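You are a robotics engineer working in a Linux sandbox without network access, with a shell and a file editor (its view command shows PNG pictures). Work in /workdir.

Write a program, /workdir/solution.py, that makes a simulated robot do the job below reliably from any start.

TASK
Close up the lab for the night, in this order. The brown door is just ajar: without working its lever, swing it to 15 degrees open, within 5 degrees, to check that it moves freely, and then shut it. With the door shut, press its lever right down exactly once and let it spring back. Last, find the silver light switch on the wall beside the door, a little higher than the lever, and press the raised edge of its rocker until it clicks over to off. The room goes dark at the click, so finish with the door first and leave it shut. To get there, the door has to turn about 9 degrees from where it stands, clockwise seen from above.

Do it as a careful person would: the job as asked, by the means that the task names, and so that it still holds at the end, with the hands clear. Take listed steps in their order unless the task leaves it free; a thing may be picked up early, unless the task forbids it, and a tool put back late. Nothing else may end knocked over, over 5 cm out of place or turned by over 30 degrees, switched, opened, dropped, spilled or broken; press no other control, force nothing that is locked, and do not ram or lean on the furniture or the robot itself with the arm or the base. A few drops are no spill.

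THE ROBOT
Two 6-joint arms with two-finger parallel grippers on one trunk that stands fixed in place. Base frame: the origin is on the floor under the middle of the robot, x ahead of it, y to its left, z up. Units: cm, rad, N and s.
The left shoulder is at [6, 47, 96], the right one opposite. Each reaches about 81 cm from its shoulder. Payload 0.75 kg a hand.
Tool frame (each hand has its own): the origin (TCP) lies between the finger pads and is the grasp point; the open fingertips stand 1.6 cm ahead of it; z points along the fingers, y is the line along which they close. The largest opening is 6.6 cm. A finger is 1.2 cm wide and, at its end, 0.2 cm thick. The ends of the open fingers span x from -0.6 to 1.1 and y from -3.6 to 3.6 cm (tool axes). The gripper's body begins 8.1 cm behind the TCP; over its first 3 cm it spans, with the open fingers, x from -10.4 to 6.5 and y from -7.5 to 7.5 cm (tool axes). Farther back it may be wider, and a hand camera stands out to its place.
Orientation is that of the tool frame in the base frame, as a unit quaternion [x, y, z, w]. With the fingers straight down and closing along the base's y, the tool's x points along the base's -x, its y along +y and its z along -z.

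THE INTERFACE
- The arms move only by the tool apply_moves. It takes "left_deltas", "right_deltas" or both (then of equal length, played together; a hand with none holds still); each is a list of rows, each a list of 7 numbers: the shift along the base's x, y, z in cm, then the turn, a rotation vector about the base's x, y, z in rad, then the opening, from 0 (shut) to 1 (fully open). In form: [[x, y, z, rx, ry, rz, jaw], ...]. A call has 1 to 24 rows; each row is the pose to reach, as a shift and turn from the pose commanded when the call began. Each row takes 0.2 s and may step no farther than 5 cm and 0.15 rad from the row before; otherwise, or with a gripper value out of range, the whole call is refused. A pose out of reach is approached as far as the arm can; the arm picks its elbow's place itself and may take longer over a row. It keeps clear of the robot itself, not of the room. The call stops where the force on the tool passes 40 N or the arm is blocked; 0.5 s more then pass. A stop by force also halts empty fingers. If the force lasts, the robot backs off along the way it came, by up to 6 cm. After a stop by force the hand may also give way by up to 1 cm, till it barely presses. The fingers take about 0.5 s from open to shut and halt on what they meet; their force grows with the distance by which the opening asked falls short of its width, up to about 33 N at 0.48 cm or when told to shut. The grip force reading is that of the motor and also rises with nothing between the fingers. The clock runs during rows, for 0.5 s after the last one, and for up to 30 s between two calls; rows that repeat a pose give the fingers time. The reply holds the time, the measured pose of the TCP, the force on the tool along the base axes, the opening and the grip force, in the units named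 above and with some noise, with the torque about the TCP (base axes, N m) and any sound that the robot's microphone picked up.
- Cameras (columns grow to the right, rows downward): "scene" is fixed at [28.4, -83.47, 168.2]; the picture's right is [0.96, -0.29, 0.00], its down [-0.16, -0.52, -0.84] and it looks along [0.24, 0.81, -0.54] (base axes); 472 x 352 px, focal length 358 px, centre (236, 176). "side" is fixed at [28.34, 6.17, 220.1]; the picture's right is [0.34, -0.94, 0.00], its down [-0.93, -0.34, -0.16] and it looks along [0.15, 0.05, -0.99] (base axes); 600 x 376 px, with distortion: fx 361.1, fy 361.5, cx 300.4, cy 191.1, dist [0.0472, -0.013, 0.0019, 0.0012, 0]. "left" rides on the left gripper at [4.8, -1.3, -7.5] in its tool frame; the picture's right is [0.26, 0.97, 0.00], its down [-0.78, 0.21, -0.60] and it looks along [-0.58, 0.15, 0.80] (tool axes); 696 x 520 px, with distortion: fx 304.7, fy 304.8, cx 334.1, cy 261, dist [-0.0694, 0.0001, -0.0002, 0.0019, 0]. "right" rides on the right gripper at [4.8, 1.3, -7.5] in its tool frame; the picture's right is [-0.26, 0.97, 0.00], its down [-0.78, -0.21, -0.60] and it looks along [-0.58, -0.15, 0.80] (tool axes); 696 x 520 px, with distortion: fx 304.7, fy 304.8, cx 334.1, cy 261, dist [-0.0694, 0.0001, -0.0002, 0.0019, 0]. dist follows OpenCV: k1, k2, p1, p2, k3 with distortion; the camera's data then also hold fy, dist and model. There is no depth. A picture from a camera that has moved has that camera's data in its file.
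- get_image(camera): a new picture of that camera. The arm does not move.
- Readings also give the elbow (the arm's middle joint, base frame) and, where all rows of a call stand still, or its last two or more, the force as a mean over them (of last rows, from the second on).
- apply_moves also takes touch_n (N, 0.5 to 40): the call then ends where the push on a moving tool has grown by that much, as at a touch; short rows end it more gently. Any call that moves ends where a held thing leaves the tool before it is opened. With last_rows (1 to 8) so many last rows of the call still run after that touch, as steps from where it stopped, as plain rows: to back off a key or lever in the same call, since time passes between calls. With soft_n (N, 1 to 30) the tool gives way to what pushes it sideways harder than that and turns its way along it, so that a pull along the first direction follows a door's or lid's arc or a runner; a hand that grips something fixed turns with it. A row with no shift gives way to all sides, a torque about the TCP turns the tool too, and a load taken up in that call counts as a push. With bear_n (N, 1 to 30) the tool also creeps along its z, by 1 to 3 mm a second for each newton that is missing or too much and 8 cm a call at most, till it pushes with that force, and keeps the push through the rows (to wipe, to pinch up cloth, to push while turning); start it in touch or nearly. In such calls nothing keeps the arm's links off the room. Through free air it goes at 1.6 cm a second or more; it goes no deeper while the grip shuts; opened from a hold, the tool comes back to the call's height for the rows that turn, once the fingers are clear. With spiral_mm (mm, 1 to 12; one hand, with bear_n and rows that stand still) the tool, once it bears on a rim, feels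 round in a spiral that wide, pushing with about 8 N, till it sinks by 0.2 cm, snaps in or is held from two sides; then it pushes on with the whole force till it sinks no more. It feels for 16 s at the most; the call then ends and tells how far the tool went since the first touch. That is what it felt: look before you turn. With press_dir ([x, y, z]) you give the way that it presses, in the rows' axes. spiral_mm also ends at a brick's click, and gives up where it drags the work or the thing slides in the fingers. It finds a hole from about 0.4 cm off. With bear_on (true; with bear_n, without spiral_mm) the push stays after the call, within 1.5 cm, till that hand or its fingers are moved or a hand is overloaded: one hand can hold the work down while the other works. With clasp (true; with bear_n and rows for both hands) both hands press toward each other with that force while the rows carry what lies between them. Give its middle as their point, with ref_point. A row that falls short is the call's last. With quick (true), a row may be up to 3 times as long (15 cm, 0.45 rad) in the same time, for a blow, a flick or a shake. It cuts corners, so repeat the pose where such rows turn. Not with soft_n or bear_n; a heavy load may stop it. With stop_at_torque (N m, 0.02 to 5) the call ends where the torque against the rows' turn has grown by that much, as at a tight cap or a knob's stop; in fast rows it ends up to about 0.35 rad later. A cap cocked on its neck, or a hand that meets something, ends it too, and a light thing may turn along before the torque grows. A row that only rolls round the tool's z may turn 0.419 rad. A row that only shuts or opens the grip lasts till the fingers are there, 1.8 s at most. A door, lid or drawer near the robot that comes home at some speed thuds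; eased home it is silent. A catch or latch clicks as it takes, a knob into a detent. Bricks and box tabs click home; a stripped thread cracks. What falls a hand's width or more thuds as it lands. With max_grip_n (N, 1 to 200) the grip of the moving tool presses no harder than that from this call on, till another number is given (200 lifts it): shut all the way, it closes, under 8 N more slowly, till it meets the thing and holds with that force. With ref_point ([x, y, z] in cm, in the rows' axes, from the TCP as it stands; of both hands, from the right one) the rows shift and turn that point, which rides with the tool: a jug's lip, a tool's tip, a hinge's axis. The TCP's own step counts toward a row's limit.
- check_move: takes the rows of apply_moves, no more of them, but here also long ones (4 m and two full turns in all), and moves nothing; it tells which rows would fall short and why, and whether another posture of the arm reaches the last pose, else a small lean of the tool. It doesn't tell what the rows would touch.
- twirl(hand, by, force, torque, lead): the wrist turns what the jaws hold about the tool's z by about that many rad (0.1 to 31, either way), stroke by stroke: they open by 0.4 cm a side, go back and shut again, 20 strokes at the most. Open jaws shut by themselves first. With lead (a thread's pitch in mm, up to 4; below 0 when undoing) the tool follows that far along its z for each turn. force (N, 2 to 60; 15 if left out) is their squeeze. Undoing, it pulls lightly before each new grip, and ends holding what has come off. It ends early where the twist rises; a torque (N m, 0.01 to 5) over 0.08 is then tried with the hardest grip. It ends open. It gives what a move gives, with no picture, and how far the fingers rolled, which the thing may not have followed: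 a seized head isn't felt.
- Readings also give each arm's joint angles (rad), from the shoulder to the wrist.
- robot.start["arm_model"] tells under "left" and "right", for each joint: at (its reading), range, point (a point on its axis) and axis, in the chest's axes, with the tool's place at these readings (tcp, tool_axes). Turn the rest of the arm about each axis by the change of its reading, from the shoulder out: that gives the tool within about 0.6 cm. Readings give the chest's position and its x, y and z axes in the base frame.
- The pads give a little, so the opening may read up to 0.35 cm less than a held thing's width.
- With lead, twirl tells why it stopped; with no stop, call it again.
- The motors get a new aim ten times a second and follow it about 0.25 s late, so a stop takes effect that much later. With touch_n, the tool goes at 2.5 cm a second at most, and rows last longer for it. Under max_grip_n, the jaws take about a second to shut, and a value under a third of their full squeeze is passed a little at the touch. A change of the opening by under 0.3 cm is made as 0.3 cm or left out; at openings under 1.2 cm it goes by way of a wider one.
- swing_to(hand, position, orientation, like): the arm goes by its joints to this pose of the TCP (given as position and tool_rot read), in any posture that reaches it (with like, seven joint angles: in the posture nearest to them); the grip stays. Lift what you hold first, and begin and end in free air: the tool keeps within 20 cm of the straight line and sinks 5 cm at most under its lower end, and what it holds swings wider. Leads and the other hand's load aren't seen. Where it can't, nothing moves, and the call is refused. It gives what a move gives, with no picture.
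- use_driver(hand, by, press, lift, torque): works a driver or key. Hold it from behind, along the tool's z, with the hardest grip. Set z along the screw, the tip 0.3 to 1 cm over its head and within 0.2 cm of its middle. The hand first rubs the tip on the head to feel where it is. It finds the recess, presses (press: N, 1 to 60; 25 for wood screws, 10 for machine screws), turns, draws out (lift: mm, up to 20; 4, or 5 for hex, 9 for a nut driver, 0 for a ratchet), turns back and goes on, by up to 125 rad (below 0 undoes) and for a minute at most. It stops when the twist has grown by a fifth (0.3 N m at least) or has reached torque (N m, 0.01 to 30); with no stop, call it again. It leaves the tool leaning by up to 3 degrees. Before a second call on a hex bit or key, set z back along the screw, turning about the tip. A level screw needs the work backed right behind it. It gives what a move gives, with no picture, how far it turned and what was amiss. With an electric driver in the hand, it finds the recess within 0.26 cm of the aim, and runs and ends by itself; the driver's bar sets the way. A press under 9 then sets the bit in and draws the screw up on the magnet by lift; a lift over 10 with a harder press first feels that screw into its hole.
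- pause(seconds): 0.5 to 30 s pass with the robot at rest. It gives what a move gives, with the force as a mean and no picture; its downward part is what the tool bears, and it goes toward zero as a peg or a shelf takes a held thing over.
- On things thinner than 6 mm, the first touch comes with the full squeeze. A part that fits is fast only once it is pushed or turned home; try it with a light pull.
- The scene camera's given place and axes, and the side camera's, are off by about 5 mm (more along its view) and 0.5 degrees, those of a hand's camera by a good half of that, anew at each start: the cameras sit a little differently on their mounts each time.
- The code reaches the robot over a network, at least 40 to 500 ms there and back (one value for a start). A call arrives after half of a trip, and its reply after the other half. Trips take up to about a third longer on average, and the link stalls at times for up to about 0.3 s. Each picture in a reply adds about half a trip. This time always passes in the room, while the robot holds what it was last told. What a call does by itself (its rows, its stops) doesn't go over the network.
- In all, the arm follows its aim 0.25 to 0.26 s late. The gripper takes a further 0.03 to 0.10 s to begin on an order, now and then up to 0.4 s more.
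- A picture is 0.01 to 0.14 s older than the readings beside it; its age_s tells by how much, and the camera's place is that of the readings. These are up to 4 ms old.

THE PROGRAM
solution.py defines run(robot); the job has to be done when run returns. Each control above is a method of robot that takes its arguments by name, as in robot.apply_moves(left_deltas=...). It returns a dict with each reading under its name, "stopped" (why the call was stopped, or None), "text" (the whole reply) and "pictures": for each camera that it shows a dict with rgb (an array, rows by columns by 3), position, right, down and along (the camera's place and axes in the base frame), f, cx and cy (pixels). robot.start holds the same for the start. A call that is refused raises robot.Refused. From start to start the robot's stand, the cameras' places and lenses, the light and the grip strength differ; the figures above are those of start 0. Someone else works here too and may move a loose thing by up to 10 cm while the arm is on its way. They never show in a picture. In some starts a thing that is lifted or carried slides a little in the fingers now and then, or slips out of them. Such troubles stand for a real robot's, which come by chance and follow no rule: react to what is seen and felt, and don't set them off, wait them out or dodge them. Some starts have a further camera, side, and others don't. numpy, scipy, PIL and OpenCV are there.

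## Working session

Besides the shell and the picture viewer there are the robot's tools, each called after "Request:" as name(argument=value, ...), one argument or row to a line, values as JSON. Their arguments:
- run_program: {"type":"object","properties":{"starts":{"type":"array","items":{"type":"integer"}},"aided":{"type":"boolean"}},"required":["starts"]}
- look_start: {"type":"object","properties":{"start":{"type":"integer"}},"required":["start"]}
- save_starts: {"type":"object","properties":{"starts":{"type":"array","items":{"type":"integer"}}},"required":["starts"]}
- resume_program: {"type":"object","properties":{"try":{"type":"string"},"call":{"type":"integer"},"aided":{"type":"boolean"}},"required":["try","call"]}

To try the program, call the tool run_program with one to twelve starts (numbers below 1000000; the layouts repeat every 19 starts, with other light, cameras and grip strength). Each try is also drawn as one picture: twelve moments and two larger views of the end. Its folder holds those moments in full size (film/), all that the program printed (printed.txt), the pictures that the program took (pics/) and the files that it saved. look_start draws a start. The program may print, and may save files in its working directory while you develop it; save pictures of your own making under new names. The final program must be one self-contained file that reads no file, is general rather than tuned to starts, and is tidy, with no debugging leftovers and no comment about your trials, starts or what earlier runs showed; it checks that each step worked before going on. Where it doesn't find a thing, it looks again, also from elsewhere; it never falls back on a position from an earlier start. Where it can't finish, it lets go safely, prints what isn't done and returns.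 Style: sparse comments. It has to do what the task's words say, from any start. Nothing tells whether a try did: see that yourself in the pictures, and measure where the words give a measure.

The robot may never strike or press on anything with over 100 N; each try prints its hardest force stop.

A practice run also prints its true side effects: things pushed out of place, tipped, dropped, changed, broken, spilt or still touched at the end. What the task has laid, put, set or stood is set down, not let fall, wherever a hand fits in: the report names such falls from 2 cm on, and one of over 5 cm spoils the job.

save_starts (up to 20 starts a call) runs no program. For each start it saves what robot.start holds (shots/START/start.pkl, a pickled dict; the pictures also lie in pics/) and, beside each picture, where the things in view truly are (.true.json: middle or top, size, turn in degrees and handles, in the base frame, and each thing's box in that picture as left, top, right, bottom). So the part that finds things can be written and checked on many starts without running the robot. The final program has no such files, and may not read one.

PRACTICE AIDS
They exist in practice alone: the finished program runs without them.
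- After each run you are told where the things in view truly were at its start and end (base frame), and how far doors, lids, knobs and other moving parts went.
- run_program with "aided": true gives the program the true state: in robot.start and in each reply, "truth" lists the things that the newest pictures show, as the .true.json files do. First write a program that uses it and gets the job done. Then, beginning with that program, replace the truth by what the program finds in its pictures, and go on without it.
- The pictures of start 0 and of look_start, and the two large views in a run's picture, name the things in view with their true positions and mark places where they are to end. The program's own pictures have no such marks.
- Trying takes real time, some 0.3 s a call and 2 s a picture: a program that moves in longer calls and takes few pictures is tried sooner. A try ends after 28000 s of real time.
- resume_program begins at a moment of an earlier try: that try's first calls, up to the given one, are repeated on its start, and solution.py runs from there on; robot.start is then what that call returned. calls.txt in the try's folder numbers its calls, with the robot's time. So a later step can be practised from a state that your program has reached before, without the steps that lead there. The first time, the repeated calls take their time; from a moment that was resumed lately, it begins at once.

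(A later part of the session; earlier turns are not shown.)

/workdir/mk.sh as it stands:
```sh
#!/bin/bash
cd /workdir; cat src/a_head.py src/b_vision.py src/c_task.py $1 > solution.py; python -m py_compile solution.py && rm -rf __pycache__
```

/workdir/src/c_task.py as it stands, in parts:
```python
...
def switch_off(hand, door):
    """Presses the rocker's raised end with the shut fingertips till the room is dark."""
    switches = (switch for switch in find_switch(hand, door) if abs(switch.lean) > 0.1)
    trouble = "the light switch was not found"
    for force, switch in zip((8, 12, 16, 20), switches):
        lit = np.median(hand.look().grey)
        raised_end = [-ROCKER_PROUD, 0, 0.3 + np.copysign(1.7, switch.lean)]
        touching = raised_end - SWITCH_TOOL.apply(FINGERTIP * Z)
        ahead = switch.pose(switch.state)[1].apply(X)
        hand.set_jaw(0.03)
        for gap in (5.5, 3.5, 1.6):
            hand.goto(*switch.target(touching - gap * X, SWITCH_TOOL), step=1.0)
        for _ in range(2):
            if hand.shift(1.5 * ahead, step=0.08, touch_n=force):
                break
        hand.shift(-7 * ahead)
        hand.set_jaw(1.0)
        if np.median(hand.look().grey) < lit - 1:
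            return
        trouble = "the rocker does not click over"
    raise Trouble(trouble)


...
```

```bash
cd /workdir && for f in runs/01[5-9]_*/trace.txt runs/020*/trace.txt; do echo "== $f"; grep "switch_off:5" $f | grep -v "w 6\.[0-9]" | tail -4 | head -3| cut -c1-170; done 2>/dev/null | head -150
```

```text
== runs/015_start0/trace.txt
== runs/015_start1/trace.txt
== runs/015_start13/trace.txt
== runs/015_start15/trace.txt
== runs/015_start3/trace.txt
== runs/015_start9/trace.txt
== runs/016_start202/trace.txt
65 switch_off:519 t108.8 p [ 70.21  43.86 120.  ] loc [-3.79 -0.25  1.66] F [-18.   1.  -3.] w 0.14 q6 -0.36   
66 switch_off:521 t113.4 p [ 71.76  43.88 120.02] loc [-2.24 -0.25  1.68] F [-19.  -1.  -5.] w 0.14 q6 -0.339   
67 switch_off:521 t115.1 p [ 71.92  43.86 120.04] loc [-2.08 -0.27  1.7 ] F [-6. -1. -0.] w 0.14 q6 -0.335 STOP stopped in row 5 (left hand): the force  click 
== runs/016_start303/trace.txt
63 switch_off:519 t106.5 p [ 69.33  44.37 120.89] loc [-3.83  0.08  1.64] F [-19.  -0.  -5.] w 0.18 q6 -0.419   
64 switch_off:521 t111.0 p [ 70.86  44.44 120.93] loc [-2.3   0.14  1.68] F [-25.   2.  -5.] w 0.16 q6 -0.393  click 
65 switch_off:521 t112.4 p [ 70.95  44.45 120.88] loc [-2.21  0.15  1.63] F [-2.  1.  1.] w 0.18 q6 -0.391 STOP stopped in row 4 (left hand): the force   
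== runs/016_start404/trace.txt
63 switch_off:519 t134.9 p [ 70.07  45.48 120.45] loc [-3.81 -0.14  1.64] F [-19.   1.  -6.] w 0.12 q6 -0.377   
64 switch_off:521 t139.7 p [ 71.45  45.55 120.49] loc [-2.43 -0.06  1.68] F [-19.   1.  -5.] w 0.12 q6 -0.349   
65 switch_off:521 t141.8 p [ 71.69  45.55 120.5 ] loc [-2.19 -0.06  1.69] F [0. 0. 1.] w 0.12 q6 -0.344 STOP stopped in row 5 (left hand): the force  click 
== runs/016_start505/trace.txt
62 switch_off:519 t105.8 p [ 68.08  44.34 121.3 ] loc [-5.77 -0.06  1.79] F [-16.  -0.  -4.] w 0.2 q6 -0.393   
63 switch_off:519 t107.0 p [ 70.07  44.36 121.05] loc [-3.78 -0.03  1.54] F [-16.  -0.  -4.] w 0.2 q6 -0.368   
64 switch_off:521 t111.5 p [ 71.42  44.27 121.17] loc [-2.43 -0.12  1.66] F [-4. -0.  1.] w 0.2 q6 -0.346 STOP stopped in row 19 (left hand): the force click 
== runs/016_start606/trace.txt
61 switch_off:519 t113.0 p [ 68.93  45.08 120.25] loc [-5.69 -0.09  1.62] F [-16.  -0.  -5.] w 0.26 q6 -0.382   
62 switch_off:519 t114.1 p [ 70.67  45.13 120.29] loc [-3.95 -0.04  1.66] F [-17.   0.  -5.] w 0.26 q6 -0.354   
63 switch_off:521 t118.0 p [ 71.97  45.08 120.29] loc [-2.65 -0.08  1.66] F [2. 2. 1.] w 0.26 q6 -0.328 STOP stopped in row 16 (left hand): the force click 
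== runs/016_start707/trace.txt
60 switch_off:519 t94.0 p [ 68.81  38.92 120.81] loc [-5.73 -0.05  1.66] F [-19.   2.  -6.] w 0.12 q6 -0.387   
61 switch_off:519 t95.0 p [ 70.76  39.06 120.81] loc [-3.78  0.08  1.66] F [-20.   2.  -5.] w 0.12 q6 -0.353   
62 switch_off:521 t99.1 p [ 71.98  38.97 120.83] loc [-2.56 -0.01  1.68] F [-1. -1.  2.] w 0.12 q6 -0.325 STOP stopped in row 18 (left hand): the force click 
== runs/016_start808/trace.txt
61 switch_off:519 t110.8 p [ 68.24  42.28 120.82] loc [-5.82  0.03  1.62] F [-19.  -1.  -6.] w 0.22 q6 -0.382   
62 switch_off:519 t111.9 p [ 70.33  42.25 120.84] loc [-3.73 -0.02  1.64] F [-20.   1.  -6.] w 0.22 q6 -0.347   
63 switch_off:521 t116.4 p [ 71.67  42.22 120.9 ] loc [-2.39 -0.06  1.7 ] F [4. 0. 3.] w 0.22 q6 -0.319 STOP stopped in row 19 (left hand): the force click 
== runs/017_start1000/trace.txt
64 switch_off:524 t111.9 p [ 68.55  43.99 120.42] loc [-5.81 -0.15  1.53] F [-18.   1.  -4.] w 0.16 q6 -0.396   
65 switch_off:524 t113.1 p [ 70.55  43.95 120.69] loc [-3.81 -0.21  1.8 ] F [-18.  -0.  -4.] w 0.16 q6 -0.358   
66 switch_off:526 t118.0 p [ 71.96  43.98 120.48] loc [-2.4  -0.2   1.59] F [-1. -0.  0.] w 0.16 q6 -0.337 STOP stopped in row 19 (left hand): the force click 
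== runs/017_start1001/trace.txt
65 switch_off:524 t112.9 p [ 69.75  43.69 120.59] loc [-3.81 -0.27  1.65] F [-17.  -1.  -4.] w 0.27 q6 -0.4   
66 switch_off:526 t117.5 p [ 71.19  43.65 120.51] loc [-2.37 -0.32  1.57] F [-18.  -1.  -6.] w 0.27 q6 -0.377   
67 switch_off:526 t119.3 p [ 71.42  43.65 120.52] loc [-2.14 -0.32  1.58] F [-2.  1.  1.] w 0.27 q6 -0.37 STOP stopped in row 5 (left hand): the force  click 
== runs/017_start1002/trace.txt
62 switch_off:524 t105.0 p [ 70.53  44.91 119.94] loc [-3.73 -0.16  1.72] F [-18.   1.  -4.] w 0.27 q6 -0.319   
63 switch_off:526 t109.5 p [ 72.05  44.98 119.78] loc [-2.21 -0.05  1.56] F [-18.  -1.  -5.] w 0.27 q6 -0.291   
64 switch_off:526 t111.6 p [ 72.36  44.97 119.86] loc [-1.9  -0.06  1.64] F [ 1. -0.  2.] w 0.27 q6 -0.281 STOP stopped in row 7 (left hand): the force  click 
== runs/017_start1003/trace.txt
61 switch_off:524 t97.6 p [ 70.44  43.47 119.42] loc [-3.86 -0.01  1.72] F [-18.   0.  -4.] w 0.32 q6 -0.354   
62 switch_off:526 t102.0 p [ 72.04  43.57 119.39] loc [-2.26  0.08  1.69] F [-20.   2.  -4.] w 0.32 q6 -0.323   
63 switch_off:526 t104.2 p [ 72.41  43.55 119.44] loc [-1.89  0.06  1.74] F [ 0. -1.  2.] w 0.32 q6 -0.314 STOP stopped in row 8 (left hand): the force  click 
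== runs/017_start1004/trace.txt
61 switch_off:524 t98.2 p [ 67.24  43.81 121.65] loc [-5.6   0.08  1.68] F [-20.   2.  -6.] w 0.1 q6 -0.461   
62 switch_off:524 t99.2 p [ 69.08  43.61 121.59] loc [-3.76 -0.1   1.62] F [-20.   0.  -6.] w 0.1 q6 -0.445   
63 switch_off:526 t103.8 p [ 70.56  43.63 121.67] loc [-2.28 -0.06  1.7 ] F [-1. -0.  2.] w 0.1 q6 -0.415 STOP stopped in row 19 (left hand): the force click 
== runs/017_start1005/trace.txt
61 switch_off:524 t115.2 p [ 70.05  44.47 120.18] loc [-3.83 -0.09  1.63] F [-18.  -0.  -5.] w 0.25 q6 -0.368   
62 switch_off:526 t120.0 p [ 71.58  44.53 120.21] loc [-2.3  -0.04  1.66] F [-18.   0.  -6.] w 0.25 q6 -0.339   
63 switch_off:526 t122.3 p [ 71.98  44.53 120.2 ] loc [-1.9  -0.04  1.65] F [-2. -1.  2.] w 0.25 q6 -0.326 STOP stopped in row 7 (left hand): the force  click 
== runs/017_start1006/trace.txt
62 switch_off:524 t104.0 p [ 69.13  43.75 121.49] loc [-3.85  0.02  1.73] F [-18.  -0.  -4.] w 0.25 q6 -0.408   
63 switch_off:526 t108.5 p [ 70.59  43.87 121.43] loc [-2.39  0.14  1.67] F [-19.  -0.  -4.] w 0.25 q6 -0.384   
64 switch_off:526 t110.5 p [ 70.98  43.87 121.38] loc [-2.    0.14  1.62] F [-4. -1.  1.] w 0.25 q6 -0.372 STOP stopped in row 6 (left hand): the force  click 
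== runs/017_start1007/trace.txt
62 switch_off:524 t109.0 p [ 69.79  49.27 120.96] loc [-3.87 -0.02  1.63] F [-17.  -1.  -6.] w 0.22 q6 -0.379   
63 switch_off:526 t113.5 p [ 71.44  49.21 120.98] loc [-2.22 -0.09  1.65] F [-18.   0.  -4.] w 0.22 q6 -0.354  click 
64 switch_off:526 t114.9 p [ 71.53  49.22 121.03] loc [-2.13 -0.08  1.7 ] F [-3.  1. -1.] w 0.21 q6 -0.349 STOP stopped in row 3 (left hand): the force   
== runs/017_start1008/trace.txt
61 switch_off:524 t96.4 p [ 69.38  40.35 120.61] loc [-3.81 -0.13  1.61] F [-16.   2.  -4.] w 0.22 q6 -0.426   
62 switch_off:526 t100.8 p [ 70.99  40.46 120.61] loc [-2.2  -0.02  1.61] F [-17.   2.  -3.] w 0.22 q6 -0.398   
63 switch_off:526 t102.7 p [ 71.27  40.44 120.54] loc [-1.92 -0.04  1.54] F [ 2. -0.  2.] w 0.22 q6 -0.393 STOP stopped in row 7 (left hand): the force  click 
== runs/017_start1009/trace.txt
== runs/017_start101/trace.txt
62 switch_off:524 t111.7 p [ 69.12  50.2  121.26] loc [-3.89  0.23  1.64] F [-16.   0.  -5.] w 0.14 q6 -0.417   
63 switch_off:526 t116.3 p [ 70.74  50.23 121.25] loc [-2.27  0.26  1.63] F [-17.  -1.  -4.] w 0.14 q6 -0.389  click 
64 switch_off:526 t117.8 p [ 70.82  50.21 121.25] loc [-2.19  0.24  1.63] F [-4.  0.  0.] w 0.14 q6 -0.384 STOP stopped in row 4 (left hand): the force   
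== runs/017_start1010/trace.txt
62 switch_off:524 t98.3 p [ 69.79  51.78 120.98] loc [-3.91  0.13  1.7 ] F [-20.  -2.  -6.] w 0.15 q6 -0.377   
63 switch_off:526 t102.8 p [ 71.33  51.69 120.83] loc [-2.37  0.04  1.55] F [-22.  -1.  -6.] w 0.15 q6 -0.353   
64 switch_off:526 t104.3 p [ 71.58  51.69 120.88] loc [-2.12  0.05  1.6 ] F [-5. -0.  1.] w 0.18 q6 -0.342 STOP stopped in row 5 (left hand): the force  click 
== runs/019_start1002/trace.txt
62 switch_off:550 t108.2 p [ 70.63  45.06 119.85] loc [-3.7  -0.09  1.74] F [-18.   2.  -5.] w 0.27 q6 -0.337   
63 switch_off:552 t112.7 p [ 72.09  45.08 119.78] loc [-2.24 -0.06  1.67] F [-20.   0.  -4.] w 0.27 q6 -0.309   
64 switch_off:552 t114.6 p [ 72.37  45.04 119.76] loc [-1.96 -0.09  1.65] F [ 3. -2.  3.] w 0.27 q6 -0.302 STOP stopped in row 6 (left hand): the force  click 
== runs/019_start1009/trace.txt
61 switch_off:550 t110.9 p [ 69.67  45.79 119.56] loc [-5.8  -0.19  1.64] F [-17.  -1.  -5.] w 0.2 q6 -0.316   
62 switch_off:550 t112.0 p [ 71.67  46.01 119.55] loc [-3.79 -0.03  1.63] F [-19.  -0.  -6.] w 0.2 q6 -0.293   
63 switch_off:552 t116.4 p [ 72.92  46.14 119.58] loc [-2.54  0.06  1.66] F [-0.  0.  2.] w 0.2 q6 -0.264 STOP stopped in row 19 (left hand): the force click 
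== runs/019_start2000/trace.txt
62 switch_off:550 t114.2 p [ 69.67  45.7  120.55] loc [-3.86  0.08  1.81] F [-18.  -0.  -4.] w 0.15 q6 -0.391   
63 switch_off:552 t118.8 p [ 71.3   45.66 120.47] loc [-2.23  0.04  1.73] F [-20.  -0.  -5.] w 0.15 q6 -0.365   
64 switch_off:552 t121.0 p [ 71.68  45.65 120.46] loc [-1.85  0.03  1.72] F [-0. -0.  0.] w 0.15 q6 -0.353 STOP stopped in row 7 (left hand): the force  click 
== runs/019_start2001/trace.txt
62 switch_off:550 t98.2 p [ 69.25  50.35 121.47] loc [-3.83  0.28  1.66] F [-17.  -0.  -4.] w 0.1 q6 -0.419   
63 switch_off:552 t102.6 p [ 70.81  50.33 121.55] loc [-2.27  0.27  1.74] F [-22.  -0.  -6.] w 0.1 q6 -0.389  click 
64 switch_off:552 t104.0 p [ 70.87  50.34 121.51] loc [-2.21  0.28  1.7 ] F [-4. -0. -1.] w 0.1 q6 -0.386 STOP stopped in row 4 (left hand): the force   
== runs/019_start2002/trace.txt
78 switch_off:550 t116.5 p [ 68.24  39.25 121.55] loc [-3.91  0.09  1.73] F [-16.   1.  -4.] w 0.24 q6 -0.471   
79 switch_off:552 t120.9 p [ 69.86  39.13 121.53] loc [-2.29 -0.05  1.71] F [-18.   2.  -4.] w 0.24 q6 -0.443   
80 switch_off:552 t123.0 p [ 70.34  39.12 121.52] loc [-1.81 -0.06  1.7 ] F [10. -2.  5.] w 0.24 q6 -0.436 STOP stopped in row 7 (left hand): the force  click 
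== runs/019_start2003/trace.txt
61 switch_off:550 t94.9 p [ 68.45  44.89 120.79] loc [-5.78 -0.09  1.62] F [-19.   1.  -6.] w 0.12 q6 -0.394   
62 switch_off:550 t95.8 p [ 70.39  44.9  120.93] loc [-3.84 -0.1   1.76] F [-20.   0.  -6.] w 0.12 q6 -0.356   
63 switch_off:552 t100.2 p [ 71.72  44.97 120.88] loc [-2.51 -0.04  1.71] F [-3. -0.  2.] w 0.12 q6 -0.33 STOP stopped in row 19 (left hand): the force click 
== runs/019_start2004/trace.txt
62 switch_off:550 t105.8 p [ 70.01  40.92 120.87] loc [-3.76 -0.05  1.71] F [-19.   1.  -5.] w 0.2 q6 -0.393   
63 switch_off:552 t110.3 p [ 71.41  41.18 120.84] loc [-2.36  0.21  1.68] F [-22.   2.  -5.] w 0.2 q6 -0.368   
64 switch_off:552 t111.7 p [ 71.59  41.16 120.69] loc [-2.18  0.19  1.53] F [-3. -0.  2.] w 0.2 q6 -0.361 STOP stopped in row 4 (left hand): the force  click 
== runs/019_start2005/trace.txt
62 switch_off:550 t114.6 p [ 69.64  41.97 121.01] loc [-3.95  0.    1.75] F [-20.   1.  -6.] w 0.24 q6 -0.344   
63 switch_off:552 t119.2 p [ 71.32  42.05 120.99] loc [-2.27  0.07  1.73] F [-21.   1.  -6.] w 0.24 q6 -0.314   
64 switch_off:552 t121.7 p [ 71.7   42.04 121.05] loc [-1.89  0.05  1.79] F [-2.  1. -0.] w 0.24 q6 -0.305 STOP stopped in row 9 (left hand): the force  click 
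== runs/019_start2006/trace.txt
62 switch_off:550 t108.8 p [ 68.22  44.11 121.11] loc [-5.76  0.02  1.65] F [-16.  -0.  -4.] w 0.1 q6 -0.403   
63 switch_off:550 t109.9 p [ 70.17  44.14 121.22] loc [-3.81  0.05  1.76] F [-18.   2.  -5.] w 0.1 q6 -0.367   
64 switch_off:552 t114.6 p [ 71.46  44.09 121.16] loc [-2.52  0.    1.7 ] F [-1.  2.  2.] w 0.1 q6 -0.346 STOP stopped in row 19 (left hand): the force click 
== runs/019_start2007/trace.txt
70 switch_off:550 t106.6 p [ 68.76  43.68 120.78] loc [-5.78 -0.05  1.68] F [-17.   0.  -4.] w 0.23 q6 -0.375   
71 switch_off:550 t107.6 p [ 70.7   43.58 120.84] loc [-3.84 -0.15  1.74] F [-19.   0.  -5.] w 0.23 q6 -0.34   
72 switch_off:552 t111.9 p [ 72.01  43.6  120.86] loc [-2.53 -0.13  1.76] F [ 5. -1.  4.] w 0.23 q6 -0.314 STOP stopped in row 19 (left hand): the force click 
== runs/019_start2008/trace.txt
64 switch_off:550 t119.9 p [ 68.    43.61 121.2 ] loc [-5.73 -0.05  1.72] F [-17.   1.  -4.] w 0.21 q6 -0.393   
65 switch_off:550 t121.2 p [ 69.96  43.34 121.07] loc [-3.77 -0.32  1.59] F [-17.  -2.  -4.] w 0.21 q6 -0.365   
66 switch_off:552 t126.1 p [ 71.49  43.33 121.16] loc [-2.24 -0.34  1.68] F [ 1. -1.  2.] w 0.21 q6 -0.332 STOP stopped in row 19 (left hand): the force click 
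== runs/019_start2009/trace.txt
62 switch_off:550 t100.6 p [ 69.1   44.9  120.33] loc [-5.76 -0.01  1.69] F [-17.   2.  -5.] w 0.18 q6 -0.34   
63 switch_off:550 t101.5 p [ 71.04  44.77 120.33] loc [-3.82 -0.13  1.69] F [-20.  -0.  -4.] w 0.18 q6 -0.307   
64 switch_off:552 t106.0 p [ 72.44  44.68 120.14] loc [-2.42 -0.21  1.5 ] F [-5. -0. -2.] w 0.18 q6 -0.281 STOP stopped in row 19 (left hand): the force click 
== runs/020_start2001/trace.txt
103 switch_off:550 t147.9 p [ 69.32  49.95 121.44] loc [-3.81  0.02  1.67] F [-17.  -1.  -5.] w 0.2 q6 -0.414   [0.0, -0.0, 7.0]
104 switch_off:552 t152.4 p [ 70.82  50.   121.53] loc [-2.31  0.06  1.76] F [-25.  -0.  -7.] w 0.17 q6 -0.386  click [0.0, -0.0, -7.0]
105 switch_off:552 t153.9 p [ 70.92  50.02 121.5 ] loc [-2.21  0.08  1.73] F [-6. -1.  0.] w 0.17 q6 -0.379 STOP stopped in row 5 (left hand): the force   [0.0, -0.0, -7.
== runs/020_start2002/trace.txt
105 switch_off:550 t153.1 p [ 68.31  39.17 121.53] loc [-3.82 -0.1   1.64] F [-16.   0.  -4.] w 0.12 q6 -0.454   [-0.0, -0.0, 7.0]
106 switch_off:552 t157.5 p [ 69.83  39.25 121.48] loc [-2.3  -0.04  1.59] F [-17.   2.  -4.] w 0.12 q6 -0.429   [-0.0, -0.0, 7.0]
107 switch_off:552 t160.2 p [ 70.47  39.25 121.47] loc [-1.66 -0.05  1.58] F [ 0. -1.  2.] w 0.12 q6 -0.415 STOP stopped in row 11 (left hand): the force click [-0.0, -0.
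== runs/020_start3000/trace.txt
104 switch_off:550 t163.8 p [ 70.43  44.43 120.69] loc [-3.86 -0.14  1.67] F [-17.  -1.  -6.] w 0.15 q6 -0.337   [0.0, -0.0, 7.0]
105 switch_off:552 t168.4 p [ 72.01  44.5  120.71] loc [-2.28 -0.06  1.69] F [-18.  -0.  -5.] w 0.15 q6 -0.305  click [0.0, -0.0, -6.9]
106 switch_off:552 t169.9 p [ 72.09  44.51 120.69] loc [-2.2  -0.05  1.67] F [-6. -1.  0.] w 0.15 q6 -0.298 STOP stopped in row 4 (left hand): the force   [0.0, -0.0, -7.
```

```bash
cd /workdir && sed -i 's/zip((8, 12, 16, 20), switches)/zip((12, 15, 18, 21), switches)/' src/c_task.py && ./mk.sh && diff src/solution_022.bak solution.py; wc -l solution.py
```

```text
545c545
<     for force, switch in zip((8, 12, 16, 20), switches):
---
>     for force, switch in zip((12, 15, 18, 21), switches):
580 solution.py
```

Request:
run_program(
  starts=[5002,5007],
  aided=false,
)

```text
start 5002: the program ran to its end; ended at 203 s after 123 calls; force stops 3, the hardest at 40 N; side effects: none; picture: runs/024_start5002/film.png
truly, at the start (base frame, cm): door middle [73.1, -20.0, 99.9], turned to 6.0 degrees (shut 0.0, open 100.0); door lever middle [70.1, -48.7, 102.1], turned to -0.0 degrees (shut 0.0, open 40.0); light switch rocker middle [73.4, 45.0, 119.3], turned to 7.0 degrees (shut -7.0, open 7.0)
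truly, at the end (base frame, cm): door middle [77.2, -20.0, 99.9], turned to 0.0 degrees (shut 0.0, open 100.0); door lever middle [77.2, -48.9, 102.1], turned to -0.0 degrees (shut 0.0, open 40.0); light switch rocker middle [73.4, 45.0, 119.3], turned to -7.0 degrees (shut -7.0, open 7.0)
truly, parts that move: door turns from 0 (shut) to 100 (open) degrees: 6 at the start, -0 to 14.5 on the way, 0 at the end; door lever turns from 0 (shut) to 40 (open) degrees: -0 at the start, -0 to 40 on the way, -0 at the end; light switch rocker turns from -7 (shut) to 7 (open) degrees: 7 at the start, -7 to 7 on the way, -7 at the end
Done.

start 5007: the program ran to its end; ended at 112 s after 68 calls; force stops 2, the hardest at 40 N; side effects: none; picture: runs/024_start5007/film.png
truly, at the start (base frame, cm): door middle [73.1, -20.0, 99.9], turned to 6.0 degrees (shut 0.0, open 100.0); door lever middle [70.1, -48.7, 102.1], turned to -0.0 degrees (shut 0.0, open 40.0); light switch rocker middle [73.4, 45.0, 119.3], turned to 7.0 degrees (shut -7.0, open 7.0)
truly, at the end (base frame, cm): door middle [77.2, -20.0, 99.9], turned to -0.0 degrees (shut 0.0, open 100.0); door lever middle [77.2, -48.9, 102.1], turned to -0.0 degrees (shut 0.0, open 40.0); light switch rocker middle [73.4, 45.0, 119.3], turned to -7.0 degrees (shut -7.0, open 7.0)
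truly, parts that move: door turns from 0 (shut) to 100 (open) degrees: 6 at the start, -0 to 14.5 on the way, -0 at the end; door lever turns from 0 (shut) to 40 (open) degrees: -0 at the start, -0 to 40 on the way, -0 at the end; light switch rocker turns from -7 (shut) to 7 (open) degrees: 7 at the start, -7 to 7 on the way, -7 at the end
Done.
```

Request:
run_program(
  starts=[6000,6001,6002,6003,6004,6005,6006,6007,6008,6009,6010,6011],
  aided=false,
)

```text
start 6000: the program ran to its end; ended at 116 s after 74 calls; force stops 2, the hardest at 40 N; side effects: none; picture: runs/025_start6000/film.png
truly, at the start (base frame, cm): door middle [73.1, -20.0, 99.9], turned to 6.0 degrees (shut 0.0, open 100.0); door lever middle [70.1, -48.7, 102.1], turned to -0.0 degrees (shut 0.0, open 40.0); light switch rocker middle [73.4, 45.0, 119.3], turned to 7.0 degrees (shut -7.0, open 7.0)
truly, at the end (base frame, cm): door middle [77.2, -20.0, 99.9], turned to -0.0 degrees (shut 0.0, open 100.0); door lever middle [77.2, -48.9, 102.1], turned to -0.0 degrees (shut 0.0, open 40.0); light switch rocker middle [73.4, 45.0, 119.3], turned to -6.9 degrees (shut -7.0, open 7.0)
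truly, parts that move: door turns from 0 (shut) to 100 (open) degrees: 6 at the start, 0 to 14.9 on the way, -0 at the end; door lever turns from 0 (shut) to 40 (open) degrees: -0 at the start, -0 to 40 on the way, -0 at the end; light switch rocker turns from -7 (shut) to 7 (open) degrees: 7 at the start, -7 to 7 on the way, -6.9 at the end
Done.

start 6001: the program ran to its end; ended at 136 s after 74 calls; force stops 3, the hardest at 40 N; side effects: none; picture: runs/025_start6001/film.png
truly, at the start (base frame, cm): door middle [73.1, -20.0, 99.9], turned to 6.0 degrees (shut 0.0, open 100.0); door lever middle [70.1, -48.7, 102.1], turned to -0.0 degrees (shut 0.0, open 40.0); light switch rocker middle [73.4, 45.0, 119.3], turned to 7.0 degrees (shut -7.0, open 7.0)
truly, at the end (base frame, cm): door middle [77.2, -20.0, 99.9], turned to 0.0 degrees (shut 0.0, open 100.0); door lever middle [77.2, -48.9, 102.1], turned to -0.0 degrees (shut 0.0, open 40.0); light switch rocker middle [73.4, 45.0, 119.3], turned to -7.0 degrees (shut -7.0, open 7.0)
truly, parts that move: door turns from 0 (shut) to 100 (open) degrees: 6 at the start, -0 to 14.7 on the way, 0 at the end; door lever turns from 0 (shut) to 40 (open) degrees: -0 at the start, -0 to 40 on the way, -0 at the end; light switch rocker turns from -7 (shut) to 7 (open) degrees: 7 at the start, -7 to 7 on the way, -7 at the end
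Done.

start 6002: the program ran to its end; ended at 135 s after 67 calls; force stops 1, the hardest at 40 N; side effects: none; picture: runs/025_start6002/film.png
truly, at the start (base frame, cm): door middle [73.1, -20.0, 99.9], turned to 6.0 degrees (shut 0.0, open 100.0); door lever middle [70.1, -48.7, 102.1], turned to -0.0 degrees (shut 0.0, open 40.0); light switch rocker middle [73.4, 45.0, 119.3], turned to 7.0 degrees (shut -7.0, open 7.0)
truly, at the end (base frame, cm): door middle [77.2, -20.0, 99.9], turned to -0.0 degrees (shut 0.0, open 100.0); door lever middle [77.2, -48.9, 102.1], turned to -0.0 degrees (shut 0.0, open 40.0); light switch rocker middle [73.4, 45.0, 119.3], turned to -7.0 degrees (shut -7.0, open 7.0)
truly, parts that move: door turns from 0 (shut) to 100 (open) degrees: 6 at the start, -0 to 14.6 on the way, -0 at the end; door lever turns from 0 (shut) to 40 (open) degrees: -0 at the start, -0 to 40 on the way, -0 at the end; light switch rocker turns from -7 (shut) to 7 (open) degrees: 7 at the start, -7 to 7 on the way, -7 at the end
Done.

start 6003: the program ran to its end; ended at 120 s after 68 calls; force stops 2, the hardest at 40 N; side effects: none; picture: runs/025_start6003/film.png
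truly, at the start (base frame, cm): door middle [73.1, -20.0, 99.9], turned to 6.0 degrees (shut 0.0, open 100.0); door lever middle [70.1, -48.7, 102.1], turned to -0.0 degrees (shut 0.0, open 40.0); light switch rocker middle [73.4, 45.0, 119.3], turned to 7.0 degrees (shut -7.0, open 7.0)
truly, at the end (base frame, cm): door middle [77.2, -20.0, 99.9], turned to 0.0 degrees (shut 0.0, open 100.0); door lever middle [77.2, -48.9, 102.1], turned to -0.0 degrees (shut 0.0, open 40.0); light switch rocker middle [73.4, 45.0, 119.3], turned to -7.0 degrees (shut -7.0, open 7.0)
truly, parts that move: door turns from 0 (shut) to 100 (open) degrees: 6 at the start, -0 to 14.7 on the way, 0 at the end; door lever turns from 0 (shut) to 40 (open) degrees: -0 at the start, -0 to 40 on the way, -0 at the end; light switch rocker turns from -7 (shut) to 7 (open) degrees: 7 at the start, -7 to 7 on the way, -7 at the end
Done.

start 6004: the program ran to its end; ended at 110 s after 68 calls; force stops 1, the hardest at 40 N; side effects: none; picture: runs/025_start6004/film.png
truly, at the start (base frame, cm): door middle [73.1, -15.0, 99.9], turned to 6.0 degrees (shut 0.0, open 100.0); door lever middle [70.1, -43.7, 102.1], turned to -0.0 degrees (shut 0.0, open 40.0); light switch rocker middle [73.4, 50.0, 119.3], turned to 7.0 degrees (shut -7.0, open 7.0)
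truly, at the end (base frame, cm): door middle [77.2, -15.0, 99.9], turned to 0.0 degrees (shut 0.0, open 100.0); door lever middle [77.2, -43.9, 102.1], turned to -0.0 degrees (shut 0.0, open 40.0); light switch rocker middle [73.4, 50.0, 119.3], turned to -7.0 degrees (shut -7.0, open 7.0)
truly, parts that move: door turns from 0 (shut) to 100 (open) degrees: 6 at the start, 0 to 14.3 on the way, 0 at the end; door lever turns from 0 (shut) to 40 (open) degrees: -0 at the start, -0 to 40 on the way, -0 at the end; light switch rocker turns from -7 (shut) to 7 (open) degrees: 7 at the start, -7 to 7 on the way, -7 at the end
Done.

start 6005: the program ran to its end; ended at 133 s after 66 calls; force stops 1, the hardest at 40 N; side effects: none; picture: runs/025_start6005/film.png
truly, at the start (base frame, cm): door middle [73.1, -25.0, 99.9], turned to 6.0 degrees (shut 0.0, open 100.0); door lever middle [70.1, -53.7, 102.1], turned to -0.0 degrees (shut 0.0, open 40.0); light switch rocker middle [73.4, 40.0, 119.3], turned to 7.0 degrees (shut -7.0, open 7.0)
truly, at the end (base frame, cm): door middle [77.2, -25.0, 99.9], turned to -0.0 degrees (shut 0.0, open 100.0); door lever middle [77.2, -53.9, 102.1], turned to -0.0 degrees (shut 0.0, open 40.0); light switch rocker middle [73.4, 40.0, 119.3], turned to -7.0 degrees (shut -7.0, open 7.0)
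truly, parts that move: door turns from 0 (shut) to 100 (open) degrees: 6 at the start, 0 to 14.7 on the way, -0 at the end; door lever turns from 0 (shut) to 40 (open) degrees: -0 at the start, -0 to 40 on the way, -0 at the end; light switch rocker turns from -7 (shut) to 7 (open) degrees: 7 at the start, -7 to 7 on the way, -7 at the end
Done.

start 6006: the program ran to its end; ended at 128 s after 67 calls; force stops 2, the hardest at 40 N; side effects: none; picture: runs/025_start6006/film.png
truly, at the start (base frame, cm): door middle [73.1, -20.0, 99.9], turned to 6.0 degrees (shut 0.0, open 100.0); door lever middle [70.1, -48.7, 102.1], turned to -0.0 degrees (shut 0.0, open 40.0); light switch rocker middle [73.4, 45.0, 119.3], turned to 7.0 degrees (shut -7.0, open 7.0)
truly, at the end (base frame, cm): door middle [77.2, -20.0, 99.9], turned to 0.0 degrees (shut 0.0, open 100.0); door lever middle [77.2, -48.9, 102.1], turned to -0.0 degrees (shut 0.0, open 40.0); light switch rocker middle [73.4, 45.0, 119.3], turned to -7.0 degrees (shut -7.0, open 7.0)
truly, parts that move: door turns from 0 (shut) to 100 (open) degrees: 6 at the start, 0 to 14.3 on the way, 0 at the end; door lever turns from 0 (shut) to 40 (open) degrees: -0 at the start, -0 to 40 on the way, -0 at the end; light switch rocker turns from -7 (shut) to 7 (open) degrees: 7 at the start, -7 to 7 on the way, -7 at the end
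Done.

start 6007: the program ran to its end; ended at 119 s after 69 calls; force stops 1, the hardest at 40 N; side effects: none; picture: runs/025_start6007/film.png
truly, at the start (base frame, cm): door middle [73.1, -15.0, 99.9], turned to 6.0 degrees (shut 0.0, open 100.0); door lever middle [70.1, -43.7, 102.1], turned to -0.0 degrees (shut 0.0, open 40.0); light switch rocker middle [73.4, 50.0, 119.3], turned to 7.0 degrees (shut -7.0, open 7.0)
truly, at the end (base frame, cm): door middle [77.2, -15.0, 99.9], turned to 0.0 degrees (shut 0.0, open 100.0); door lever middle [77.2, -43.9, 102.1], turned to -0.0 degrees (shut 0.0, open 40.0); light switch rocker middle [73.4, 50.0, 119.3], turned to -7.0 degrees (shut -7.0, open 7.0)
truly, parts that move: door turns from 0 (shut) to 100 (open) degrees: 6 at the start, 0 to 14.5 on the way, 0 at the end; door lever turns from 0 (shut) to 40 (open) degrees: -0 at the start, -0 to 40 on the way, -0 at the end; light switch rocker turns from -7 (shut) to 7 (open) degrees: 7 at the start, -7 to 7 on the way, -7 at the end
Done.

start 6008: the program ran to its end; ended at 114 s after 68 calls; force stops 2, the hardest at 40 N; side effects: none; picture: runs/025_start6008/film.png
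truly, at the start (base frame, cm): door middle [73.1, -25.0, 99.9], turned to 6.0 degrees (shut 0.0, open 100.0); door lever middle [70.1, -53.7, 102.1], turned to -0.0 degrees (shut 0.0, open 40.0); light switch rocker middle [73.4, 40.0, 119.3], turned to 7.0 degrees (shut -7.0, open 7.0)
truly, at the end (base frame, cm): door middle [77.2, -25.0, 99.9], turned to 0.0 degrees (shut 0.0, open 100.0); door lever middle [77.2, -53.9, 102.1], turned to -0.0 degrees (shut 0.0, open 40.0); light switch rocker middle [73.4, 40.0, 119.3], turned to -7.0 degrees (shut -7.0, open 7.0)
truly, parts that move: door turns from 0 (shut) to 100 (open) degrees: 6 at the start, -0 to 14.3 on the way, 0 at the end; door lever turns from 0 (shut) to 40 (open) degrees: -0 at the start, -0 to 40 on the way, -0 at the end; light switch rocker turns from -7 (shut) to 7 (open) degrees: 7 at the start, -7 to 7 on the way, -7 at the end
Done.

start 6009: the program ran to its end; ended at 112 s after 68 calls; force stops 1, the hardest at 40 N; side effects: none; picture: runs/025_start6009/film.png
truly, at the start (base frame, cm): door middle [73.1, -20.0, 99.9], turned to 6.0 degrees (shut 0.0, open 100.0); door lever middle [70.1, -48.7, 102.1], turned to -0.0 degrees (shut 0.0, open 40.0); light switch rocker middle [73.4, 45.0, 119.3], turned to 7.0 degrees (shut -7.0, open 7.0)
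truly, at the end (base frame, cm): door middle [77.2, -20.0, 99.9], turned to -0.0 degrees (shut 0.0, open 100.0); door lever middle [77.2, -48.9, 102.1], turned to -0.0 degrees (shut 0.0, open 40.0); light switch rocker middle [73.4, 45.0, 119.3], turned to -7.0 degrees (shut -7.0, open 7.0)
truly, parts that move: door turns from 0 (shut) to 100 (open) degrees: 6 at the start, 0 to 14.4 on the way, -0 at the end; door lever turns from 0 (shut) to 40 (open) degrees: -0 at the start, -0 to 40 on the way, -0 at the end; light switch rocker turns from -7 (shut) to 7 (open) degrees: 7 at the start, -7 to 7 on the way, -7 at the end
Done.

start 6010: the program ran to its end; ended at 139 s after 68 calls; force stops 1, the hardest at 40 N; side effects: none; picture: runs/025_start6010/film.png
truly, at the start (base frame, cm): door middle [73.1, -15.0, 99.9], turned to 6.0 degrees (shut 0.0, open 100.0); door lever middle [70.1, -43.7, 102.1], turned to -0.0 degrees (shut 0.0, open 40.0); light switch rocker middle [73.4, 50.0, 119.3], turned to 7.0 degrees (shut -7.0, open 7.0)
truly, at the end (base frame, cm): door middle [77.2, -15.0, 99.9], turned to -0.0 degrees (shut 0.0, open 100.0); door lever middle [77.2, -43.9, 102.1], turned to -0.0 degrees (shut 0.0, open 40.0); light switch rocker middle [73.4, 50.0, 119.3], turned to -7.0 degrees (shut -7.0, open 7.0)
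truly, parts that move: door turns from 0 (shut) to 100 (open) degrees: 6 at the start, 0 to 14.6 on the way, -0 at the end; door lever turns from 0 (shut) to 40 (open) degrees: -0 at the start, -0 to 40 on the way, -0 at the end; light switch rocker turns from -7 (shut) to 7 (open) degrees: 7 at the start, -7 to 7 on the way, -7 at the end
Done.

start 6011: the program ran to its end; ended at 115 s after 69 calls; force stops 1, the hardest at 40 N; side effects: none; picture: runs/025_start6011/film.png
truly, at the start (base frame, cm): door middle [73.1, -25.0, 99.9], turned to 6.0 degrees (shut 0.0, open 100.0); door lever middle [70.1, -53.7, 102.1], turned to -0.0 degrees (shut 0.0, open 40.0); light switch rocker middle [73.4, 40.0, 119.3], turned to 7.0 degrees (shut -7.0, open 7.0)
truly, at the end (base frame, cm): door middle [77.2, -25.0, 99.9], turned to 0.0 degrees (shut 0.0, open 100.0); door lever middle [77.2, -53.9, 102.1], turned to -0.0 degrees (shut 0.0, open 40.0); light switch rocker middle [73.4, 40.0, 119.3], turned to -7.0 degrees (shut -7.0, open 7.0)
truly, parts that move: door turns from 0 (shut) to 100 (open) degrees: 6 at the start, -0 to 14.4 on the way, 0 at the end; door lever turns from 0 (shut) to 40 (open) degrees: -0 at the start, -0 to 40 on the way, -0 at the end; light switch rocker turns from -7 (shut) to 7 (open) degrees: 7 at the start, -7 to 7 on the way, -7 at the end
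Done.
```

```bash
cd /workdir && for s in 024_start5002 025_start6000 025_start6001; do awk '{printf "%s:%s:%s ", $1,$2,substr($4,1,3)}' runs/$s/calls.txt; echo; echo; ls runs/$s/pics | grep png | tr '\n' ' '; echo; echo; done; cat src/z_exp.py | head -60; cat shots/$(ls shots | head -1)/pics/*scene.true.json | head -60
```

```text
1:3.7:swi 2:6.0:app 3:6.2:get 4:9.5:app 5:9.8:get 6:12.6:app 7:12.8:get 8:15.7:app 9:16.0:get 10:19.1:app 11:20.2:app 12:22.2:app 13:27.7:app 14:29.5:app 15:31.1:app 16:32.2:app 17:32.5:get 18:35.8:app 19:37.2:app 20:38.4:app 21:44.0:app 22:47.4:app 23:48.6:app 24:53.4:app 25:55.1:app 26:56.8:app 27:57.0:get 28:60.3:app 29:61.7:app 30:63.1:app 31:64.5:app 32:66.4:app 33:67.8:app 34:69.2:app 35:70.5:app 36:71.9:app 37:73.3:app 38:74.7:app 39:76.1:app 40:77.5:app 41:79.8:app 42:81.4:app 43:82.4:app 44:84.1:app 45:85.7:app 46:86.0:get 47:90.0:app 48:93.8:swi 49:94.0:get 50:95.6:app 51:95.9:get 52:97.9:app 53:98.2:get 54:100.0:app 55:100.2:get 56:101.7:app 57:101.9:get 58:102.5:get 59:104.5:app 60:105.9:app 61:107.3:app 62:108.4:app 63:113.1:app 64:115.2:app 65:116.6:app 66:118.6:app 67:118.8:get 68:119.2:get 69:122.3:app 70:122.5:get 71:124.5:app 72:124.8:get 73:126.8:app 74:127.0:get 75:128.4:app 76:128.7:get 77:129.2:get 78:131.2:app 79:132.8:app 80:134.1:app 81:135.3:app 82:139.8:app 83:141.9:app 84:143.2:app 85:145.2:app 86:145.5:get 87:148.8:app 88:149.1:get 89:151.3:app 90:151.5:get 91:153.3:app 92:153.6:get 93:155.2:app 94:155.5:get 95:156.0:get 96:158.1:app 97:159.6:app 98:161.2:app 99:162.4:app 100:167.0:app 101:169.1:app 102:170.4:app 103:172.4:app 104:172.6:get 105:175.9:app 106:176.2:get 107:178.7:app 108:178.9:get 109:180.8:app 110:181.0:get 111:182.7:app 112:182.9:get 113:183.5:get 114:185.6:app 115:187.0:app 116:188.3:app 117:189.5:app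 118:194.1:app 119:196.6:app 120:198.0:app 121:199.9:app 122:200.2:get 123:203.2:app 

000_left.png 000_right.png 000_scene.png 000_side.png 004_right.png 006_right.png 009_right.png 011_right.png 021_right.png 034_right.png 058_right.png 062_scene.png 064_left.png 066_left.png 069_left.png 071_left.png 072_left.png 083_left.png 084_side.png 087_left.png 089_left.png 092_left.png 094_left.png 095_left.png 106_left.png 108_left.png 111_left.png 113_left.png 115_left.png 116_left.png 127_left.png 129_left.png 132_left.png 134_left.png 136_left.png 137_left.png 148_left.png 

1:3.6:swi 2:6.0:app 3:6.0:get 4:6.7:get 5:8.8:app 6:8.8:get 7:10.9:get 8:12.9:app 9:13.0:get 10:16.4:app 11:16.4:get 12:19.4:app 13:19.5:get 14:22.5:app 15:22.5:get 16:26.0:app 17:26.9:app 18:28.7:app 19:34.0:app 20:35.6:app 21:36.9:app 22:38.0:app 23:38.0:get 24:41.6:app 25:42.8:app 26:43.7:app 27:49.1:app 28:50.8:app 29:51.8:app 30:56.6:app 31:58.2:app 32:59.5:app 33:59.5:get 34:63.2:app 35:64.5:app 36:65.6:app 37:66.6:app 38:68.3:app 39:69.5:app 40:70.6:app 41:71.8:app 42:72.9:app 43:74.1:app 44:75.2:app 45:76.4:app 46:77.5:app 47:79.7:app 48:81.2:app 49:82.0:app 50:83.6:app 51:84.9:app 52:85.0:get 53:89.3:app 54:92.8:swi 55:92.9:get 56:94.1:app 57:94.1:get 58:95.9:app 59:95.9:get 60:97.7:app 61:97.8:get 62:99.1:app 63:99.2:get 64:99.4:get 65:101.2:app 66:102.4:app 67:103.5:app 68:104.5:app 69:108.8:app 70:110.3:app 71:111.4:app 72:113.2:app 73:113.2:get 74:115.8:app 

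000_left.png 000_right.png 000_scene.png 000_side.png 004_right.png 005_scene.png 007_right.png 008_side.png 011_right.png 013_right.png 016_right.png 018_right.png 028_right.png 041_right.png 065_right.png 069_scene.png 071_left.png 073_left.png 075_left.png 078_left.png 079_left.png 090_left.png 

1:3.8:swi 2:6.2:app 3:6.5:get 4:7.7:get 5:9.2:app 6:9.5:get 7:10.7:get 8:12.9:app 9:13.2:get 10:17.0:app 11:17.4:get 12:20.7:app 13:21.0:get 14:24.3:app 15:24.7:get 16:28.3:app 17:29.8:app 18:31.8:app 19:37.5:app 20:39.6:app 21:41.5:app 22:42.8:app 23:43.2:get 24:47.0:app 25:48.5:app 26:49.8:app 27:55.4:app 28:59.1:app 29:60.3:app 30:61.4:app 31:63.5:app 32:65.3:app 33:67.1:app 34:67.5:get 35:71.2:app 36:72.7:app 37:74.2:app 38:75.5:app 39:77.7:app 40:79.2:app 41:80.7:app 42:82.2:app 43:83.7:app 44:85.2:app 45:86.7:app 46:88.1:app 47:89.7:app 48:92.1:app 49:93.8:app 50:95.7:app 51:97.5:app 52:97.9:get 53:102.1:app 54:106.0:swi 55:106.4:get 56:108.0:app 57:108.4:get 58:110.7:app 59:111.1:get 60:113.1:app 61:113.5:get 62:115.2:app 63:115.6:get 64:116.3:get 65:118.6:app 66:120.1:app 67:121.6:app 68:122.9:app 69:127.6:app 70:129.2:app 71:130.8:app 72:132.9:app 73:133.3:get 74:136.2:app 

000_left.png 000_right.png 000_scene.png 000_side.png 004_right.png 005_scene.png 007_right.png 008_side.png 011_right.png 013_right.png 016_right.png 018_right.png 029_right.png 044_right.png 067_right.png 071_scene.png 073_left.png 075_left.png 078_left.png 080_left.png 081_left.png 092_left.png 


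DEBUG=[]
def run(robot):
    np.set_printoptions(precision=2,suppress=True,linewidth=200)
    h=Hand(robot,'left')
    for yaw in (0,-4,-8,-12,-16,-8,-4,0,4,8,12,4,0):
        h.goto(np.array([58,45,113.]),about(Z,yaw)*SWITCH_TOOL)
        v=h.look();tcp=h.position
        m=spot_switch(v,np.array([74,25,100]),0,40,40)
        S=Switch(m if m is not None else np.array([74,45,118.]),0);ok=S.see(v,tcp)
        at=S.seeming(S.state,np.zeros(3),tcp)
        S=Switch(np.array([73.7,45,119.3]),0);S.cov[:4,:4]=np.eye(4)*1e-4;S.cov[4:7,4:7]=np.eye(3)*400;S.passing[10:13]=5
        sc,st,_=S.fit(v,tcp,at,[])
        print(yaw,ok,'%.2f'%sc,st[4:7]+st[7:10],st[10:13],np.degrees(h.reading('joint angles')).round())
{"time_s": 0.0, "things": [{"name": "door", "centre": [73.1, -15.0, 99.9], "handles": [[62.3, -41.3, 97.8]], "moves": "turns", "axis": [0.0, 0.0, -1.0], "pivot": [74.8, 24.2, 100.0], "now": 6.0, "shut_open": [0.0, 100.0], "box": [262, 0, 472, 352]}, {"name": "door lever", "centre": [70.1, -43.7, 102.1], "handles": [[62.6, -39.9, 102.2]], "moves": "turns", "axis": [-0.99, 0.1, 0.0], "pivot": [67.7, -47.4, 102.0], "now": -0.0, "shut_open": [0.0, 40.0], "box": [317, 279, 366, 327]}, {"name": "light switch rocker", "centre": [73.4, 50.0, 119.3], "handles": [[73.4, 50.0, 117.3]], "moves": "turns", "axis": [0.0, -1.0, 0.0], "pivot": [73.5, 50.0, 119.3], "now": 7.0, "shut_open": [-7.0, 7.0], "box": [244, 79, 249, 95]}]}
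```

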